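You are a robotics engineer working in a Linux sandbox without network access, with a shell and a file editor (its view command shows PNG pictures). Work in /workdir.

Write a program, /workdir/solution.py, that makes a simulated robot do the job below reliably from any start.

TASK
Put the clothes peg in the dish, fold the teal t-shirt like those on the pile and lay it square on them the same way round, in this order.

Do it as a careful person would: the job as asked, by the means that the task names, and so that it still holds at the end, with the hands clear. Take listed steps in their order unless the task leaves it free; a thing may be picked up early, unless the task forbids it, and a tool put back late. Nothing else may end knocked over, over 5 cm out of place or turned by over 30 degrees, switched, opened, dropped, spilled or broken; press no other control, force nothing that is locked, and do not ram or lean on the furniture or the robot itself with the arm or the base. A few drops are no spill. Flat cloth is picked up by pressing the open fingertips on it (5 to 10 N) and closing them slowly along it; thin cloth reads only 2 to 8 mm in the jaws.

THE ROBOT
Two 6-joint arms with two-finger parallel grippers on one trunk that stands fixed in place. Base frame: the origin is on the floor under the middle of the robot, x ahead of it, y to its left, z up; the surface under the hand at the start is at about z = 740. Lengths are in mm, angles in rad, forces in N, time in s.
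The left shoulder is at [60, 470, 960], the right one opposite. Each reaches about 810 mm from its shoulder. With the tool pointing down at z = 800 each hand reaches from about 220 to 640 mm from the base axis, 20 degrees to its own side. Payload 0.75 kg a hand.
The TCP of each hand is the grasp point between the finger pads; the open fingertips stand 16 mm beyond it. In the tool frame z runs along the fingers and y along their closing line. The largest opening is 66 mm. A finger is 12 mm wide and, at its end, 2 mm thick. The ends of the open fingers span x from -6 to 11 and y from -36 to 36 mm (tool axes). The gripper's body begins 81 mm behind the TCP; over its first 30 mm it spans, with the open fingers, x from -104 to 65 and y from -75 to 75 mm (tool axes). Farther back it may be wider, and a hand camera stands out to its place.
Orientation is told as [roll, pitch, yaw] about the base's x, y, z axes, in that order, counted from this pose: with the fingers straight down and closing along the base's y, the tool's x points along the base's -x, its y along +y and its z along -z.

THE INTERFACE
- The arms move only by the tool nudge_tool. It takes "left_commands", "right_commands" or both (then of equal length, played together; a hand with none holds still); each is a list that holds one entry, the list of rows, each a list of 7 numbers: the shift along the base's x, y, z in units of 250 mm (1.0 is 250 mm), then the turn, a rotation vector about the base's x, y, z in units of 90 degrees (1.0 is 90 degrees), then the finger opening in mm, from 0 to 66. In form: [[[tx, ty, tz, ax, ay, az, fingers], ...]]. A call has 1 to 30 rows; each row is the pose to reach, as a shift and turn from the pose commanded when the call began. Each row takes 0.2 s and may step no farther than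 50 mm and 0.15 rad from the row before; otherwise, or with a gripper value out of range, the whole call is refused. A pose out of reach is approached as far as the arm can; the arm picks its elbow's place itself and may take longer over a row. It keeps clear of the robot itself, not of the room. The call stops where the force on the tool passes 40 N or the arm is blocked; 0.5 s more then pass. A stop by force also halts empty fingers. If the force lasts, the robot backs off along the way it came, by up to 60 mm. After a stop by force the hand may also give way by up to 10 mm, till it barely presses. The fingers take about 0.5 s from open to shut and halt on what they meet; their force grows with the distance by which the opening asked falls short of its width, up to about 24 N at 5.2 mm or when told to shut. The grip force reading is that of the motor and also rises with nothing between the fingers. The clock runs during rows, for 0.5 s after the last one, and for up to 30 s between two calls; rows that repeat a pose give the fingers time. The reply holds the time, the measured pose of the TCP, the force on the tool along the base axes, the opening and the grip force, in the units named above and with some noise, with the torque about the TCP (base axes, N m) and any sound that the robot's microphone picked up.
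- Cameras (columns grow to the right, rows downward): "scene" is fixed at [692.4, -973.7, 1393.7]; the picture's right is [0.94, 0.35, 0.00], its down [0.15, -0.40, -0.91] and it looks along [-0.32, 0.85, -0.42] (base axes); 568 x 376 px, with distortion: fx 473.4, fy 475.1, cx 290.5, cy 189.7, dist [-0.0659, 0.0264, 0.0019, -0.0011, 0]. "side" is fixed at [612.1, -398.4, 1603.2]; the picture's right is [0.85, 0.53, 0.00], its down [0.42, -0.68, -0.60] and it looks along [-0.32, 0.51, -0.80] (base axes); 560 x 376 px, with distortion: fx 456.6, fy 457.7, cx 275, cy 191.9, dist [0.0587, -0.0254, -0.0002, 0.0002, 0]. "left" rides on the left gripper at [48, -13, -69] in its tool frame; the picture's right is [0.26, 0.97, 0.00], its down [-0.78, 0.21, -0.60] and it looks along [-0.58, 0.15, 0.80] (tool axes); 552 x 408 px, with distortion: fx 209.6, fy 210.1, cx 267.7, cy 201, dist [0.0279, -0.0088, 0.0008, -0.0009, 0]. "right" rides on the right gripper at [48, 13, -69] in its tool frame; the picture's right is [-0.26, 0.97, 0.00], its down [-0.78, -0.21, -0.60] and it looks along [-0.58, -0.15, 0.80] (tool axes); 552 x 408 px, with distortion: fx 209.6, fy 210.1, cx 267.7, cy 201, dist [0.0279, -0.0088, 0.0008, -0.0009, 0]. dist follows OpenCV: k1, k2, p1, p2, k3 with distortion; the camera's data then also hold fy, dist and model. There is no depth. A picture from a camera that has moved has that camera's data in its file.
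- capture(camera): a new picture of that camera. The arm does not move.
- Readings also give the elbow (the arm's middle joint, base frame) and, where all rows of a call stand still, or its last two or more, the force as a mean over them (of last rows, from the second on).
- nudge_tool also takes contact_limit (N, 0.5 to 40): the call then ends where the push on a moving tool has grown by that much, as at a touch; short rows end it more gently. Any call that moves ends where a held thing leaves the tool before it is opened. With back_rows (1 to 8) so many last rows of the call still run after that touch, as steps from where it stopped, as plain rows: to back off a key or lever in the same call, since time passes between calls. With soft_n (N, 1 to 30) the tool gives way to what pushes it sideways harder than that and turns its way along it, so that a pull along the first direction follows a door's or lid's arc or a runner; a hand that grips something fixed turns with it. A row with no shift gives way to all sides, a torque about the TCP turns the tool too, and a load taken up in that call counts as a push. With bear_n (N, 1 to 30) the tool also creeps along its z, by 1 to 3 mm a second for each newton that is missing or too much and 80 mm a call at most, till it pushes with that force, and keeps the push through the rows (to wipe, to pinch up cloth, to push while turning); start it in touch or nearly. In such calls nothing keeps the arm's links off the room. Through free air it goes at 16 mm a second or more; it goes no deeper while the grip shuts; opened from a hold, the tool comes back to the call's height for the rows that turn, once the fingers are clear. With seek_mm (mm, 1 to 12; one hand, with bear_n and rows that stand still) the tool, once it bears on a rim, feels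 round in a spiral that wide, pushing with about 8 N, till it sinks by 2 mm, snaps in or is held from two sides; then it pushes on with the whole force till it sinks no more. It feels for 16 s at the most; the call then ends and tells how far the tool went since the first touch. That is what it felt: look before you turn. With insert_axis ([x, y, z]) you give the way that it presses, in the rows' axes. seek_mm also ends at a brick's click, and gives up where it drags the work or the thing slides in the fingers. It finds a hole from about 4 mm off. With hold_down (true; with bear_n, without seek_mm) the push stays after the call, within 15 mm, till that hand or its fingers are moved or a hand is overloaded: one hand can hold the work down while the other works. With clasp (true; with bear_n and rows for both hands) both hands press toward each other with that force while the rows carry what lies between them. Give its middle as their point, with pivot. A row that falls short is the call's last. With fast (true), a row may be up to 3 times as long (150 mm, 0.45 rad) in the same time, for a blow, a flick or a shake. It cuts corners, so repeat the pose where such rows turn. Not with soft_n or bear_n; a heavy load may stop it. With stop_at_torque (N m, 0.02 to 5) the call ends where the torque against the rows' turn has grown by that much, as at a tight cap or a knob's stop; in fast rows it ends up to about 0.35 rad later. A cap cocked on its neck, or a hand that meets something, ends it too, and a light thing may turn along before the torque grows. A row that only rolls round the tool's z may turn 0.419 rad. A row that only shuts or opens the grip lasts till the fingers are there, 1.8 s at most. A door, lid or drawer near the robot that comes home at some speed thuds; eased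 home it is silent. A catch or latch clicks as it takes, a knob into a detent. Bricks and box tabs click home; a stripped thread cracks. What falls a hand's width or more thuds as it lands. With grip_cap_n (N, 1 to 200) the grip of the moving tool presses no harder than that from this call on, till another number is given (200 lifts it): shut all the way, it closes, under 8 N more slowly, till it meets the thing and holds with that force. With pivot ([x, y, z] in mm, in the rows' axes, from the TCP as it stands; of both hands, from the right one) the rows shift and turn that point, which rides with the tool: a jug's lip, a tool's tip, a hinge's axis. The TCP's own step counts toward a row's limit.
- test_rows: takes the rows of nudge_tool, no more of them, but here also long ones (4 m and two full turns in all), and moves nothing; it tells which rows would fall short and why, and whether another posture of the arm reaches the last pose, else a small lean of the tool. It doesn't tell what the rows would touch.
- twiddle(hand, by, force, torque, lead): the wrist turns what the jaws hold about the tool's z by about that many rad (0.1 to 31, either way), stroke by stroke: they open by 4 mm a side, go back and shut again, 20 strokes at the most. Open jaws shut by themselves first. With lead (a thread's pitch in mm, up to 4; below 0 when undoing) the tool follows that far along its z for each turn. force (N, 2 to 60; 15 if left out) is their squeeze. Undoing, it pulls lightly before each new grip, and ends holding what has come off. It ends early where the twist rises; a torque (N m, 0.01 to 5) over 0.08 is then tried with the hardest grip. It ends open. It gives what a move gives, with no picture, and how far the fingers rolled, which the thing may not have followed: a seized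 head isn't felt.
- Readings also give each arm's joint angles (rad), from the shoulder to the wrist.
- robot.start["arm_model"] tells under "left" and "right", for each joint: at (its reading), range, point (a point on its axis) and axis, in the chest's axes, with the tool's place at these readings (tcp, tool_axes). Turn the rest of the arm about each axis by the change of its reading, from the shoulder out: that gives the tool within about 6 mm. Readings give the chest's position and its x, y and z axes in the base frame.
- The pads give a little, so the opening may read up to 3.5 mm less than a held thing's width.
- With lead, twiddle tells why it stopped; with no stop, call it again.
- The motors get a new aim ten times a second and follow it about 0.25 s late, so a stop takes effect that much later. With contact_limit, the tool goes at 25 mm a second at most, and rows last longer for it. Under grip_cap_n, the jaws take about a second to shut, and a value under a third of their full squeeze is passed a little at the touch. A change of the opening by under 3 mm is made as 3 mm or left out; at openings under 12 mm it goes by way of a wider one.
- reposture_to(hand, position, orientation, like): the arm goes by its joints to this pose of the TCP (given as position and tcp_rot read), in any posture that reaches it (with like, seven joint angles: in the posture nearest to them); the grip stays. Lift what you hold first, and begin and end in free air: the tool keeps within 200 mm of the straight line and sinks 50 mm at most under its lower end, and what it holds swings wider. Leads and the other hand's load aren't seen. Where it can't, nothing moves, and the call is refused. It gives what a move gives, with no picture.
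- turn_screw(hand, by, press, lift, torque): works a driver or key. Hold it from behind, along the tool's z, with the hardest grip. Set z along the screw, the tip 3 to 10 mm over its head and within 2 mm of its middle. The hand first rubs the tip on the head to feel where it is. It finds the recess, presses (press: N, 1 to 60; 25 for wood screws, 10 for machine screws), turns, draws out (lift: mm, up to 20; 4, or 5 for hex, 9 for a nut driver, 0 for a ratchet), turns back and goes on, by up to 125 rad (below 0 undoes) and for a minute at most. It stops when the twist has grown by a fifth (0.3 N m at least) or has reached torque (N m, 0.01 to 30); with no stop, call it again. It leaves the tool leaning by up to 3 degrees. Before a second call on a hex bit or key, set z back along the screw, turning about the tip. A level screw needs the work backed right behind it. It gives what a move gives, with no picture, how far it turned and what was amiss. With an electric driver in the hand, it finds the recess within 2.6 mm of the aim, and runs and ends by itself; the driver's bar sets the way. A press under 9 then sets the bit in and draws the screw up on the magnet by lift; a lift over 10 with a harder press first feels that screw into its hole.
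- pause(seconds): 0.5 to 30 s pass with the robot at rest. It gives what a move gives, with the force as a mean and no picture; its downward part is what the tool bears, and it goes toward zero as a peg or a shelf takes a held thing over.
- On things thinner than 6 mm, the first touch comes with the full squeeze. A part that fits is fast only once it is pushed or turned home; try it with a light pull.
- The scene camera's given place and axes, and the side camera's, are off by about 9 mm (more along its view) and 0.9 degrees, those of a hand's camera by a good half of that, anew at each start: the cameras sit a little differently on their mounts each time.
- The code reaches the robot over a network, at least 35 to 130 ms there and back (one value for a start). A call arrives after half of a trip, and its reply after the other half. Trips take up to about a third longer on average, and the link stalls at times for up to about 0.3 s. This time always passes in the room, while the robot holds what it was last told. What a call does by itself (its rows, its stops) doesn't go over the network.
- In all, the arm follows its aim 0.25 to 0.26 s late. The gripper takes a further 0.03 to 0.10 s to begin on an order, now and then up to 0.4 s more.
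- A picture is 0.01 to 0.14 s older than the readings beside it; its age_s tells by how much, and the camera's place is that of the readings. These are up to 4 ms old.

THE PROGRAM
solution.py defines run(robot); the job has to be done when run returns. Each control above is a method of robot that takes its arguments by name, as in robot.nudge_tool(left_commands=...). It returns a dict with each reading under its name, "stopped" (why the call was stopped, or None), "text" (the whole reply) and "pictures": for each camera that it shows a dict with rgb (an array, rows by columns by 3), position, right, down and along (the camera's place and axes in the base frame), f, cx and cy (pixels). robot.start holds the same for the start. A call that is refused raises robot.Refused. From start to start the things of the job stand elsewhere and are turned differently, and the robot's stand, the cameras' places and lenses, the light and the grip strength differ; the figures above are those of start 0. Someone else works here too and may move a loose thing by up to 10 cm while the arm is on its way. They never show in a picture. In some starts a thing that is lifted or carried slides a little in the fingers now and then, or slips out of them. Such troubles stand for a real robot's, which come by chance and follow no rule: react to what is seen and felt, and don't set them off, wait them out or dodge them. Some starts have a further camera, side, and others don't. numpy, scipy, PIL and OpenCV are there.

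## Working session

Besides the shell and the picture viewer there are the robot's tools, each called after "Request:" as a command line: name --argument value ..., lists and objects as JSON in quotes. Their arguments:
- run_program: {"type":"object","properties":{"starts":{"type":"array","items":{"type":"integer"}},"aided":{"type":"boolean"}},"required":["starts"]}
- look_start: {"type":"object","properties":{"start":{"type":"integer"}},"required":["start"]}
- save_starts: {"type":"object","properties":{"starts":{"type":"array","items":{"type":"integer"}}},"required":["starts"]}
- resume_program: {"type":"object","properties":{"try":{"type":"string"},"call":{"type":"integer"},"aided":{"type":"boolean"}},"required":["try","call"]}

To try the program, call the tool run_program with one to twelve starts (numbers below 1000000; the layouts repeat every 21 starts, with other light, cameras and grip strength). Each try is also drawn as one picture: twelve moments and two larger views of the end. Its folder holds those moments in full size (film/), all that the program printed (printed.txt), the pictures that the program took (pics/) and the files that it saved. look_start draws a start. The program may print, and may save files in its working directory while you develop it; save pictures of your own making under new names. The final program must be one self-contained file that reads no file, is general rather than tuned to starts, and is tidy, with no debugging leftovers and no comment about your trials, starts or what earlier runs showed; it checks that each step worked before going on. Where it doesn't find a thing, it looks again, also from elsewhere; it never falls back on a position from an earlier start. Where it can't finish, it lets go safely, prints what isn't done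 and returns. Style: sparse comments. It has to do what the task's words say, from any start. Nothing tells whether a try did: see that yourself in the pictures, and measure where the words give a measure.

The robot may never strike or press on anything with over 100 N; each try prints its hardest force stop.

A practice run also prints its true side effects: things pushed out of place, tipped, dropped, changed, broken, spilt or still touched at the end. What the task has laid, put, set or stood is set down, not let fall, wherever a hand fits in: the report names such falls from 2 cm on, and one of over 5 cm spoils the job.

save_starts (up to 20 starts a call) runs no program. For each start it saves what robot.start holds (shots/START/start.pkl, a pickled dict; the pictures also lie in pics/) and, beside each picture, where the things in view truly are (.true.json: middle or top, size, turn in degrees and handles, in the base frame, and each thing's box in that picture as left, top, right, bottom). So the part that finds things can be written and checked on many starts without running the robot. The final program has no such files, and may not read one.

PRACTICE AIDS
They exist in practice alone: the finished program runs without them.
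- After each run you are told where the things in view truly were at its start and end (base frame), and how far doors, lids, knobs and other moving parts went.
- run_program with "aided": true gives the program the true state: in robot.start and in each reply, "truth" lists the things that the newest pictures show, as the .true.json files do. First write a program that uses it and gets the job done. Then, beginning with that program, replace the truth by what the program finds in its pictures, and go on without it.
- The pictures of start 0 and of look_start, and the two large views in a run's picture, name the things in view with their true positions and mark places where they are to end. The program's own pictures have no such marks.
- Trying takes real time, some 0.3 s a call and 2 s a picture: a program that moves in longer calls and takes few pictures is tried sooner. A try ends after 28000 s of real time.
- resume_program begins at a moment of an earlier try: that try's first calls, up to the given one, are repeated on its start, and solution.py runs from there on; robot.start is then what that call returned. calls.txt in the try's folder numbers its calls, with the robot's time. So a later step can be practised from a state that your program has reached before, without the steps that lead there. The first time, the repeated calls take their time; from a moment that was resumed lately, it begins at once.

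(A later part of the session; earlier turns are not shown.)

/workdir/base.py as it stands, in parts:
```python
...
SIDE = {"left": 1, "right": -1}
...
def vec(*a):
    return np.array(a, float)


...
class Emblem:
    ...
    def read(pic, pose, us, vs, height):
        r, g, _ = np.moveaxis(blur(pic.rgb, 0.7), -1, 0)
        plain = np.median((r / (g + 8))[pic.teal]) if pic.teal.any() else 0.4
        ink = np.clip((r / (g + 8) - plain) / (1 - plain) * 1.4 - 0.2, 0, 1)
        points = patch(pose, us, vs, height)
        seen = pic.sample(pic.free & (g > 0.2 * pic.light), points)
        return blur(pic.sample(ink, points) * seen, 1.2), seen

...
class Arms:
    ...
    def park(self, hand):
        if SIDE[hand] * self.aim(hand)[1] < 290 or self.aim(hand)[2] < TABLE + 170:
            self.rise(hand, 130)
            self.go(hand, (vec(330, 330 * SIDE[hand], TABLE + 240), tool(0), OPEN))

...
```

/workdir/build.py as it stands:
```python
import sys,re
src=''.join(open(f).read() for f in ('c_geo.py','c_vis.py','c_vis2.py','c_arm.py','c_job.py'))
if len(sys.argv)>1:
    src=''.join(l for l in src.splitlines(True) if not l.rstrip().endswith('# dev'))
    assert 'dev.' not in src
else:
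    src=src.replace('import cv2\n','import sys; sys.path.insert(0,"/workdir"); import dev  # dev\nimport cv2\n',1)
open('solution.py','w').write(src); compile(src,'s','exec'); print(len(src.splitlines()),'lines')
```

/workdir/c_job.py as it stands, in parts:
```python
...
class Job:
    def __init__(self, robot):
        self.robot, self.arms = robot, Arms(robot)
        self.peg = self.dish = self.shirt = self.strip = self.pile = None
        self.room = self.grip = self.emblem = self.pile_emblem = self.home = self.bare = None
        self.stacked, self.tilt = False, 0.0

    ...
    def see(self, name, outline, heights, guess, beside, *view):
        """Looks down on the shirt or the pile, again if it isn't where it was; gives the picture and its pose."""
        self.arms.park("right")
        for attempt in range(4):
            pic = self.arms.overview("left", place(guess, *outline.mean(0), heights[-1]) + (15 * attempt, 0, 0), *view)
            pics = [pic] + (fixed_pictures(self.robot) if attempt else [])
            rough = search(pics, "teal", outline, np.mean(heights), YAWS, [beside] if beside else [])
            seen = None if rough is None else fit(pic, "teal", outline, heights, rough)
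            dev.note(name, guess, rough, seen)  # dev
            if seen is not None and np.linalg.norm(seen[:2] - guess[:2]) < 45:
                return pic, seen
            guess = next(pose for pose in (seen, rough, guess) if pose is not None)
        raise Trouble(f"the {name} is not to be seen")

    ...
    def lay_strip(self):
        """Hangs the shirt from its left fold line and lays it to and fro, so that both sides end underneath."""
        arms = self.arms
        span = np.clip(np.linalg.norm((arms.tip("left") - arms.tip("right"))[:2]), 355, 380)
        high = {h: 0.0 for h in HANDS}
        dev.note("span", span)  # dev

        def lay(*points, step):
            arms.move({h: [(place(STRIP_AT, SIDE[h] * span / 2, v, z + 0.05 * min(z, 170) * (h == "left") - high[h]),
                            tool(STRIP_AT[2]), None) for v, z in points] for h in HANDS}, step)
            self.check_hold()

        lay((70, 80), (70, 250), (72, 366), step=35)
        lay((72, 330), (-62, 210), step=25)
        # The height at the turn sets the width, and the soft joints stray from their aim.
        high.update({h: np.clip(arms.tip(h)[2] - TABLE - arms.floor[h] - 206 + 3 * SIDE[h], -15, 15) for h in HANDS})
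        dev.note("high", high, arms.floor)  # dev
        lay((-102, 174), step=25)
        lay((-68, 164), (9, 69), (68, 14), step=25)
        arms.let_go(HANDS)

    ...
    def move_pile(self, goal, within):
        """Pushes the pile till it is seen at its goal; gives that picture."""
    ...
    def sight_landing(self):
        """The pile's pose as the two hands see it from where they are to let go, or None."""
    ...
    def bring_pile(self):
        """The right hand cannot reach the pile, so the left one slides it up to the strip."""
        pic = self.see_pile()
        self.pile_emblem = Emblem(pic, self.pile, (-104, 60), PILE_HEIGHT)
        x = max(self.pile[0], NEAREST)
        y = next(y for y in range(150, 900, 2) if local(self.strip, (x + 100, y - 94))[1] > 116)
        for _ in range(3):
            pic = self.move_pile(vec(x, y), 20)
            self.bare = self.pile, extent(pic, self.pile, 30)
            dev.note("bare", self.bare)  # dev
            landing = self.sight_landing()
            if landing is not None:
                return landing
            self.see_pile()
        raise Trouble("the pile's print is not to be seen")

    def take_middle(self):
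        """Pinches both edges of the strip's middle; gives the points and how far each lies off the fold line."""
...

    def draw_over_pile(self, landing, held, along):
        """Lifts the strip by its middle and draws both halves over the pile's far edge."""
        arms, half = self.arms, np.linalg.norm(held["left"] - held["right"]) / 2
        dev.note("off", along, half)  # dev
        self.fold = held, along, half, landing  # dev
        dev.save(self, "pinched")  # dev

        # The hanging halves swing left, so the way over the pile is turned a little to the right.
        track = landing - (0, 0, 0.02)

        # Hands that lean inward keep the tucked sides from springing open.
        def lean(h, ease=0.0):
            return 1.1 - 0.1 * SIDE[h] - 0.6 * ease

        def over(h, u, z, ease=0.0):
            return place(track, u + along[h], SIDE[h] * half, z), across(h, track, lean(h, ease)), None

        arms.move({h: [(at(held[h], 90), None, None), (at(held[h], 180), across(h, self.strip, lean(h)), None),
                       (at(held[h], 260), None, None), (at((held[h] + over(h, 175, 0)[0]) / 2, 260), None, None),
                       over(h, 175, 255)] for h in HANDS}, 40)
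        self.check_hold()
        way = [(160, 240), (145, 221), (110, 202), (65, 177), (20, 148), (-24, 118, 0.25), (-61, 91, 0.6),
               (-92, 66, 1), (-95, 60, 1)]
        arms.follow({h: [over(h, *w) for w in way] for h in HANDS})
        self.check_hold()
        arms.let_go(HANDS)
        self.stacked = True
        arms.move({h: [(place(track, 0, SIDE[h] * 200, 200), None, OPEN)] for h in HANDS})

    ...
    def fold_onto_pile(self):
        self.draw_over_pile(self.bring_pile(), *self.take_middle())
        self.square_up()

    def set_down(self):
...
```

Request:
run_program --starts '[10513,2117,3331]' --aided true

```text
start 10513: the program ran to its end; ended at 263 s after 150 calls; force stops 0; side effects: none; picture: runs/047_start10513/film.png
truly, at the start (base frame, mm): clothes peg middle [286.0, -173.0, 748.0], turned -17.0 degrees; class dish top [495.0, 460.0, 745.0], turned -90.0 degrees; teal t-shirt middle [418.0, 90.0, 742.0], its own corners (two of the hem, then the upper outer ends) [[187.0, 256.0, 742.0], [187.0, -77.0, 742.0], [533.0, -163.0, 743.0], [533.0, 342.0, 743.0]], the middle of its top edge [621.0, 90.0, 742.0], 100% lying open; folded teal t-shirt middle [310.0, 418.0, 771.0], turned -93.0 degrees; folded teal t-shirt middle [309.0, 419.0, 750.0], turned -96.0 degrees; dish middle [495.0, 460.0, 755.0], turned -90.0 degrees; napkin middle [390.0, -330.0, 755.0], its own corners [[386.0, -238.0, 741.0], [346.0, -324.0, 741.0], [384.0, -487.0, 741.0], [519.0, -301.0, 741.0]], 31% lying open
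truly, at the end (base frame, mm): clothes peg middle [500.0, 461.0, 753.0], turned -90.0 degrees; class dish top [496.0, 460.0, 745.0], turned -90.0 degrees; teal t-shirt middle [298.0, 422.0, 797.0], its own corners (two of the hem, then the upper outer ends) [[366.0, 456.0, 786.0], [373.0, 373.0, 786.0], [335.0, 447.0, 787.0], [360.0, 381.0, 794.0]], the middle of its top edge [423.0, 439.0, 783.0], 30% lying open; napkin middle [390.0, -330.0, 755.0], its own corners [[386.0, -238.0, 741.0], [346.0, -324.0, 741.0], [384.0, -487.0, 741.0], [519.0, -301.0, 741.0]], 31% lying open; flavour card middle [205.0, -410.0, 773.0], turned -90.0 degrees; iced petit four middle [227.0, -530.0, 764.0], turned -96.0 degrees; folded teal t-shirt middle [317.0, 423.0, 771.0], turned -86.0 degrees; folded teal t-shirt middle [318.0, 420.0, 750.0], turned -86.0 degrees; iced petit four middle [227.0, -607.0, 763.0], turned -92.0 degrees; dish middle [496.0, 460.0, 755.0], turned -90.0 degrees; sample plate middle [227.0, -645.0, 743.0], turned -90.0 degrees; iced petit four middle [227.0, -684.0, 763.0], turned -86.0 degrees; door lever middle [-11.0, 672.0, 1021.0], turned to -0.0 degrees (shut 0.0, open 40.0)
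truly, parts that move: door lever turns from 0 (shut) to 40 (open) degrees: -0 at the start, -0 to -0 on the way, -0 at the end

start 2117: the program ran to its end; ended at 256 s after 152 calls; force stops 0; side effects: none; picture: runs/047_start2117/film.png
truly, at the start (base frame, mm): clothes peg middle [385.0, -154.0, 748.0], turned -93.0 degrees; class dish top [545.0, 460.0, 745.0], turned -90.0 degrees; teal t-shirt middle [468.0, 90.0, 742.0], its own corners (two of the hem, then the upper outer ends) [[237.0, 256.0, 742.0], [237.0, -77.0, 742.0], [583.0, -163.0, 743.0], [583.0, 342.0, 743.0]], the middle of its top edge [671.0, 90.0, 742.0], 100% lying open; folded teal t-shirt middle [351.0, 416.0, 771.0], turned -89.0 degrees; folded teal t-shirt middle [349.0, 420.0, 750.0], turned -92.0 degrees; dish middle [545.0, 460.0, 755.0], turned -90.0 degrees; napkin middle [440.0, -330.0, 755.0], its own corners [[436.0, -238.0, 741.0], [396.0, -324.0, 741.0], [434.0, -487.0, 741.0], [569.0, -301.0, 741.0]], 31% lying open
truly, at the end (base frame, mm): clothes peg middle [531.0, 453.0, 753.0], turned -90.0 degrees; class dish top [539.0, 461.0, 745.0], turned -87.0 degrees; teal t-shirt middle [345.0, 414.0, 795.0], its own corners (two of the hem, then the upper outer ends) [[436.0, 460.0, 787.0], [415.0, 380.0, 787.0], [407.0, 435.0, 787.0], [400.0, 374.0, 800.0]], the middle of its top edge [467.0, 412.0, 783.0], 30% lying open; flavour card middle [255.0, -410.0, 773.0], turned -90.0 degrees; napkin middle [440.0, -330.0, 755.0], its own corners [[436.0, -238.0, 741.0], [396.0, -324.0, 741.0], [434.0, -487.0, 741.0], [569.0, -301.0, 741.0]], 31% lying open; iced petit four middle [277.0, -530.0, 764.0], turned -96.0 degrees; folded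 teal t-shirt middle [360.0, 412.0, 771.0], turned -93.0 degrees; folded teal t-shirt middle [358.0, 404.0, 750.0], turned -93.0 degrees; iced petit four middle [277.0, -607.0, 763.0], turned -92.0 degrees; dish middle [539.0, 461.0, 755.0], turned -87.0 degrees; sample plate middle [277.0, -645.0, 743.0], turned -90.0 degrees; door lever middle [39.0, 672.0, 1021.0], turned to -0.0 degrees (shut 0.0, open 40.0); iced petit four middle [277.0, -684.0, 763.0], turned -86.0 degrees
truly, parts that move: door lever turns from 0 (shut) to 40 (open) degrees: -0 at the start, -0 to -0 on the way, -0 at the end

start 3331: the program ran to its end; ended at 270 s after 156 calls; force stops 0; side effects: none; picture: runs/047_start3331/film.png
truly, at the start (base frame, mm): clothes peg middle [287.0, -173.0, 748.0], turned -17.0 degrees; class dish top [495.0, 460.0, 745.0], turned -90.0 degrees; teal t-shirt middle [418.0, 90.0, 742.0], its own corners (two of the hem, then the upper outer ends) [[187.0, 257.0, 742.0], [187.0, -76.0, 742.0], [533.0, -162.0, 743.0], [533.0, 342.0, 743.0]], the middle of its top edge [621.0, 90.0, 742.0], 100% lying open; folded teal t-shirt middle [310.0, 419.0, 771.0], turned -93.0 degrees; folded teal t-shirt middle [308.0, 419.0, 750.0], turned -96.0 degrees; dish middle [495.0, 460.0, 755.0], turned -90.0 degrees; napkin middle [390.0, -330.0, 755.0], its own corners [[386.0, -238.0, 741.0], [346.0, -324.0, 741.0], [385.0, -487.0, 741.0], [519.0, -301.0, 741.0]], 31% lying open
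truly, at the end (base frame, mm): clothes peg middle [504.0, 466.0, 753.0], turned -90.0 degrees; class dish top [500.0, 460.0, 745.0], turned -90.0 degrees; teal t-shirt middle [302.0, 422.0, 796.0], its own corners (two of the hem, then the upper outer ends) [[389.0, 444.0, 787.0], [378.0, 391.0, 786.0], [360.0, 428.0, 783.0], [360.0, 379.0, 795.0]], the middle of its top edge [423.0, 437.0, 783.0], 29% lying open; napkin middle [390.0, -330.0, 755.0], its own corners [[386.0, -238.0, 741.0], [346.0, -324.0, 741.0], [385.0, -487.0, 741.0], [519.0, -301.0, 741.0]], 31% lying open; flavour card middle [205.0, -410.0, 773.0], turned -90.0 degrees; iced petit four middle [227.0, -530.0, 764.0], turned -96.0 degrees; folded teal t-shirt middle [313.0, 421.0, 771.0], turned -84.0 degrees; folded teal t-shirt middle [315.0, 418.0, 750.0], turned -86.0 degrees; iced petit four middle [227.0, -607.0, 763.0], turned -92.0 degrees; dish middle [500.0, 460.0, 755.0], turned -90.0 degrees; sample plate middle [227.0, -645.0, 743.0], turned -90.0 degrees; iced petit four middle [227.0, -684.0, 763.0], turned -86.0 degrees
truly, parts that move: door lever turns from 0 (shut) to 40 (open) degrees: -0 at the start, -0 to -0 on the way, -0 at the end
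```

```bash
cd /workdir && for r in 047_start10513 047_start2117 047_start3331; do echo $r; grep -E "^    (edge|pile|C pushed|C end|C laid|K end|packet|high|landing|off|middle)" runs/$r/notes.txt | sed -E 's/^    C (pushed) .*\] (\[\[[^]]*\],\[[^]]*\]\])$/    C \1 \2/' | cut -c1-140; done; awk '/C patted|C laid/{b=""} {b=b"\n"$0} END{print b}' runs/047_start3331/notes.txt | cut -c1-120
```

```text
047_start10513
    high left:5.9 right:0.95 left:-0.48 right:-2.9
    edges [[81,81,84,84,nan],[99,99,98,96,96]]
    pile [317,420,-0.00] [311,420,-0.00] [313,422,-0.05]
    edge [313,422,-0.05] [313,422,-0.06] 88
    C pushed [[324,241,6.0],[325,248,4.0]]
    pile [315,242,0.12] [329,240,0.10] [330,244,0.11]
    landing left [330,244,0.11] [320,250,0.12] 0.99
    landing right [330,244,0.11] [328,229,0.11] 0.98
    middle left [210,0.04,0.15] 0.95 75
    middle right [215,-12,0.14] 0.99 93
    off left:-1.44 right:-1.58 68
    pile [330,244,0.11] [341,240,-0.00] [341,238,0.05]
    packet [330,244,0.11] [[6.0,-0.09],-0.02] 0.97 [[-28,-14],[14,4.0]] [341,238,0.05]
    C laid [[53,25,46],[53,-62,46],[22,18,47],[41,-52,54],[108,1.74,43]] 827 [66,66] [[324,241,6.0],[325,248,4.0]]
    pile [330,244,0.11] [335,252,0.20] [337,245,0.11]
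    packet [330,244,0.11] [[3.9,6.1],0.01] 0.96 [[-30,-2.0],[10,14]] [337,245,0.11]
    pile [330,244,0.11] [335,246,0.20] [337,245,0.13]
    packet [330,244,0.11] [[3.8,6.1],0.03] 0.96 [[-30,-4.0],[10,6.0]] [337,245,0.13]
    edge [337,245,0.13] None 87
    C pushed [[317,423,4.0],[318,420,4.0]]
    pile [324,419,0.04] [329,426,-0.00] [328,427,0.07]
    C end [[51,30,46],[52,-54,46],[20,23,47],[40,-45,54],[107,8.6,43]] 828 [64,66] [[317,423,4.0],[318,420,4.0]]
    K end [[-108,-88],[87,-96],[102,101],[-112,92]] [-19,0.33] 0.30
047_start2117
    high left:15 right:-0.26 left:-3.0 right:-4.3
    edges [[nan,87,87,85,86],[85,92,93,97,101]]
    pile [347,420,-0.00] [347,414,-0.00] [352,414,0.02]
    edge [352,414,0.02] [350,420,0.00] 89
    C pushed [[348,243,-1.00],[347,245,-2.0]]
    pile [348,245,0.02] [347,246,-0.00] [349,245,-0.00]
    landing left [349,245,-0.00] [348,245,0.01] 0.99
    landing right [349,245,-0.00] [350,236,-0.02] 0.98
    middle left [217,-8.3,0.17] 0.97 79
    middle right [218,-24,0.17] 0.99 88
    off left:1.54 right:-1.67 68
    pile [349,245,-0.00] [359,246,-0.00] [352,248,0.06]
    packet [349,245,-0.00] [[6.0,0.63],0.10] 0.93 [[-20,-22],[16,6.0]] [352,248,0.06]
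    C laid [[75,44,47],[58,-36,47],[47,19,47],[43,-43,60],[108,-2.1,43]] 822 [66,66] [[348,243,-1.00],[347,245,-2.0]]
    pile [349,245,-0.00] [359,252,-0.00] [339,237,-0.04]
    packet [349,245,-0.00] [[3.5,4.5],0.12] 0.92 [[-22,-14],[14,12]] [339,237,-0.04]
    pile [349,245,-0.00] [359,252,-0.00] [342,238,-0.02]
    packet [349,245,-0.00] [[5.5,4.7],0.12] 0.92 [[-20,-14],[14,12]] [342,238,-0.02]
    edge [342,238,-0.02] None 67
    C pushed [[360,412,-3.0],[358,404,-3.0]]
    pile [344,418,-0.07] [347,420,-0.00] [349,406,-0.11]
    C end [[73,52,47],[57,-29,47],[46,25,47],[42,-36,60],[107,5.6,43]] 820 [66,66] [[360,412,-3.0],[358,404,-3.0]]
    K end [[84,-106],[105,96],[-110,92],[-112,-89]] [-15,1.21] 0.30
047_start3331
    high left:13 right:0.25 left:-0.68 right:-2.8
    edges [[89,88,88,87,90],[77,84,88,89,92]]
    pile [317,420,-0.00] [317,420,-0.00] [317,423,-0.05]
    edge [317,423,-0.05] [315,423,-0.08] 88
    C pushed [[319,227,5.0],[320,234,4.0]]
    pile [320,229,0.12] [323,228,0.10] [326,229,0.10]
    landing left [326,229,0.10] [318,236,0.10] 0.99
    landing right [326,229,0.10] [322,214,0.10] 0.98
    middle left [215,-9.1,0.15] 1.00 83
    middle right [217,-21,0.15] 0.98 83
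    off left:5.4 right:1.26 59
    pile [326,229,0.10] [341,222,-0.00] [338,220,0.02]
    packet [326,229,0.10] [[8.7,-11],-0.12] 0.97 [[-18,-24],[20,-2.0]] [338,220,0.02]
    C laid [[77,1.26,47],[61,-44,46],[48,-5.2,43],[39,-61,56],[110,-14,43]] 823 [66,66] [[319,227,5.0],[320,234,4.0]]
    pile [326,229,0.10] [341,228,-0.00] [337,229,0.05]
    packet [326,229,0.10] [[10,1.40],-0.06] 0.96 [[-16,-18],[18,2.0]] [337,229,0.05]
    pile [326,229,0.10] [335,228,-0.00] [336,231,0.07]
    packet [326,229,0.10] [[10,3.7],-0.03] 0.96 [[-16,-12],[16,4.0]] [336,231,0.07]
    edge [336,231,0.07] None 88
    C pushed [[313,421,6.0],[315,418,4.0]]
    pile [332,418,0.03] [329,426,-0.00] [329,430,0.09]
    C end [[78,15,47],[62,-37,46],[47,2.0,43],[42,-47,55],[111,4.4,43]] 822 [66,66] [[313,421,6.0],[315,418,4.0]]
    K end [[-106,-72],[84,-103],[104,100],[-99,94]] [-11,2.1] 0.29

    C patted [[78,7.9,48],[62,-44,46],[48,-5.0,43],[43,-53,55],[109,-2.4,43]] 822 [66,66] [[318,229,6.0],[320,235,4.0]]
    K patted [[-107,-76],[84,-105],[105,93],[-96,90]] [-10,-2.9] 0.28
[139] push_pile<move_pile t=248 |l 346,123,848 lag=-3,-3,-8 F=-5,9,-0 gap=66.0
    look left [0.25,0.24] [-1.72,1.57,0.17] [4.3,2.7,5.3]
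[140] pic left look<push_pile
    edge [336,231,0.07] None 88
[141] push_pile<move_pile t=250 |l 349,114,768 lag=-6,-0,-12 F=1,-0,2 gap=66.0
[142] press<push_pile t=251 |l 349,115,741 lag=-6,-1,-16 F=-1,2,8 gap=65.7
[143] push_pile<move_pile t=252 |l 343,131,747 lag=0,-1,-1 F=3,-8,-4 gap=66.0
[144] push_pile<move_pile t=254 |l 342,148,749 lag=-0,1,-2 F=4,-8,-4 gap=66.0
[145] push_pile<move_pile t=256 |l 339,183,751 lag=2,1,-4 F=3,-7,-4 gap=66.0
[146] skim<push_pile t=257 |l 342,176,756 lag=-3,-5,-10 F=-4,5,2 gap=66.0
[147] skim<push_pile t=257 |l 340,175,745 lag=-1,-4,-9 F=-3,5,2 gap=66.0
[148] push_pile<move_pile t=260 |l 340,213,741 lag=-1,5,-6 F=2,-7,-1 gap=66.0
[149] push_pile<move_pile t=262 |l 339,251,746 lag=-1,2,-7 F=3,-6,-3 gap=66.0
[150] push_pile<move_pile t=264 |l 338,284,746 lag=-2,4,-7 F=3,-6,-3 gap=66.0
[151] push_pile<move_pile t=266 |l 336,318,746 lag=-1,5,-8 F=5,-5,-3 gap=66.0
[152] push_pile<move_pile t=268 |l 339,288,891 lag=-2,-0,-1 F=-1,1,-3 gap=66.0
    C pushed [[78,15,47],[62,-37,46],[47,2.0,43],[42,-47,55],[111,4.4,43]] 822 [66,66] [[313,421,6.0],[315,418,4.0]]
[154] overview<see t=270 |l 368,432,1097 lag=-4,3,-7 F=-6,-1,-3 gap=66.0
    look left [-1.69,-1.16] [-2.6,-1.05,-1.25] [4.3,2.7,5.3]
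[155] pic left look<overview
    pile [332,418,0.03] [329,426,-0.00] [329,430,0.09]
    C end [[78,15,47],[62,-37,46],[47,2.0,43],[42,-47,55],[111,4.4,43]] 822 [66,66] [[313,421,6.0],[315,418,4.0]]
    K end [[-106,-72],[84,-103],[104,100],[-99,94]] [-11,2.1] 0.29
```

```bash
cd /workdir && python3 - <<'E'
s=open('c_job.py').read()
def rep(a,b):
    global s
    assert s.count(a)==1,a
    s=s.replace(a,b)
rep("- 206 + 3 * SIDE[h], -15, 15)","- 206 + 3 * SIDE[h], -15, 18)")
rep("self.room = self.grip = self.emblem = self.pile_emblem = self.home = self.bare = None","self.room = self.grip = self.emblem = self.pile_emblem = self.home = self.bare = self.landing = None")
rep("""            landing = self.sight_landing()
            if landing is not None:
                return landing
""","""            self.landing = self.sight_landing()
            if self.landing is not None:
                return
""")
rep("def draw_over_pile(self, landing, held, along):","def draw_over_pile(self, held, along):")
rep("        self.fold = held, along, half, landing  # dev\n","        self.fold = held, along, half  # dev\n")
rep("track = landing - (0, 0, 0.02)","track = self.landing - (0, 0, 0.02)")
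rep("""        self.draw_over_pile(self.bring_pile(), *self.take_middle())
""","""        self.bring_pile()
        self.draw_over_pile(*self.take_middle())
""")
rep("""            self.arms.park("right")
            self.move_pile(vec(max""","""            self.arms.park("right")
            # The top shirt hides the pile's outline; unless it has moved, the close look at its print tells more.
            if self.stacked and np.linalg.norm(self.pile[:2] - self.landing[:2]) < 35:
                self.pile = self.landing
            self.move_pile(vec(max""")
open('c_job.py','w').write(s)
E
python3 build.py && cp solution.py base.py && python3 build.py final && python3 lint.py && cp solution.py final_v48.py; python3 -c "
print([ (k,k%21) for k in (20005,20026,20009,20014,20016,20004,20010,20018,20012,20020,20003,20024)])"
```

```text
1333 lines
1298 lines
unused top run
undefined set()
long []
['print(f"Not done: {what} ({trouble}).")']
[(20005, 13), (20026, 13), (20009, 17), (20014, 1), (20016, 3), (20004, 12), (20010, 18), (20018, 5), (20012, 20), (20020, 7), (20003, 11), (20024, 11)]
```

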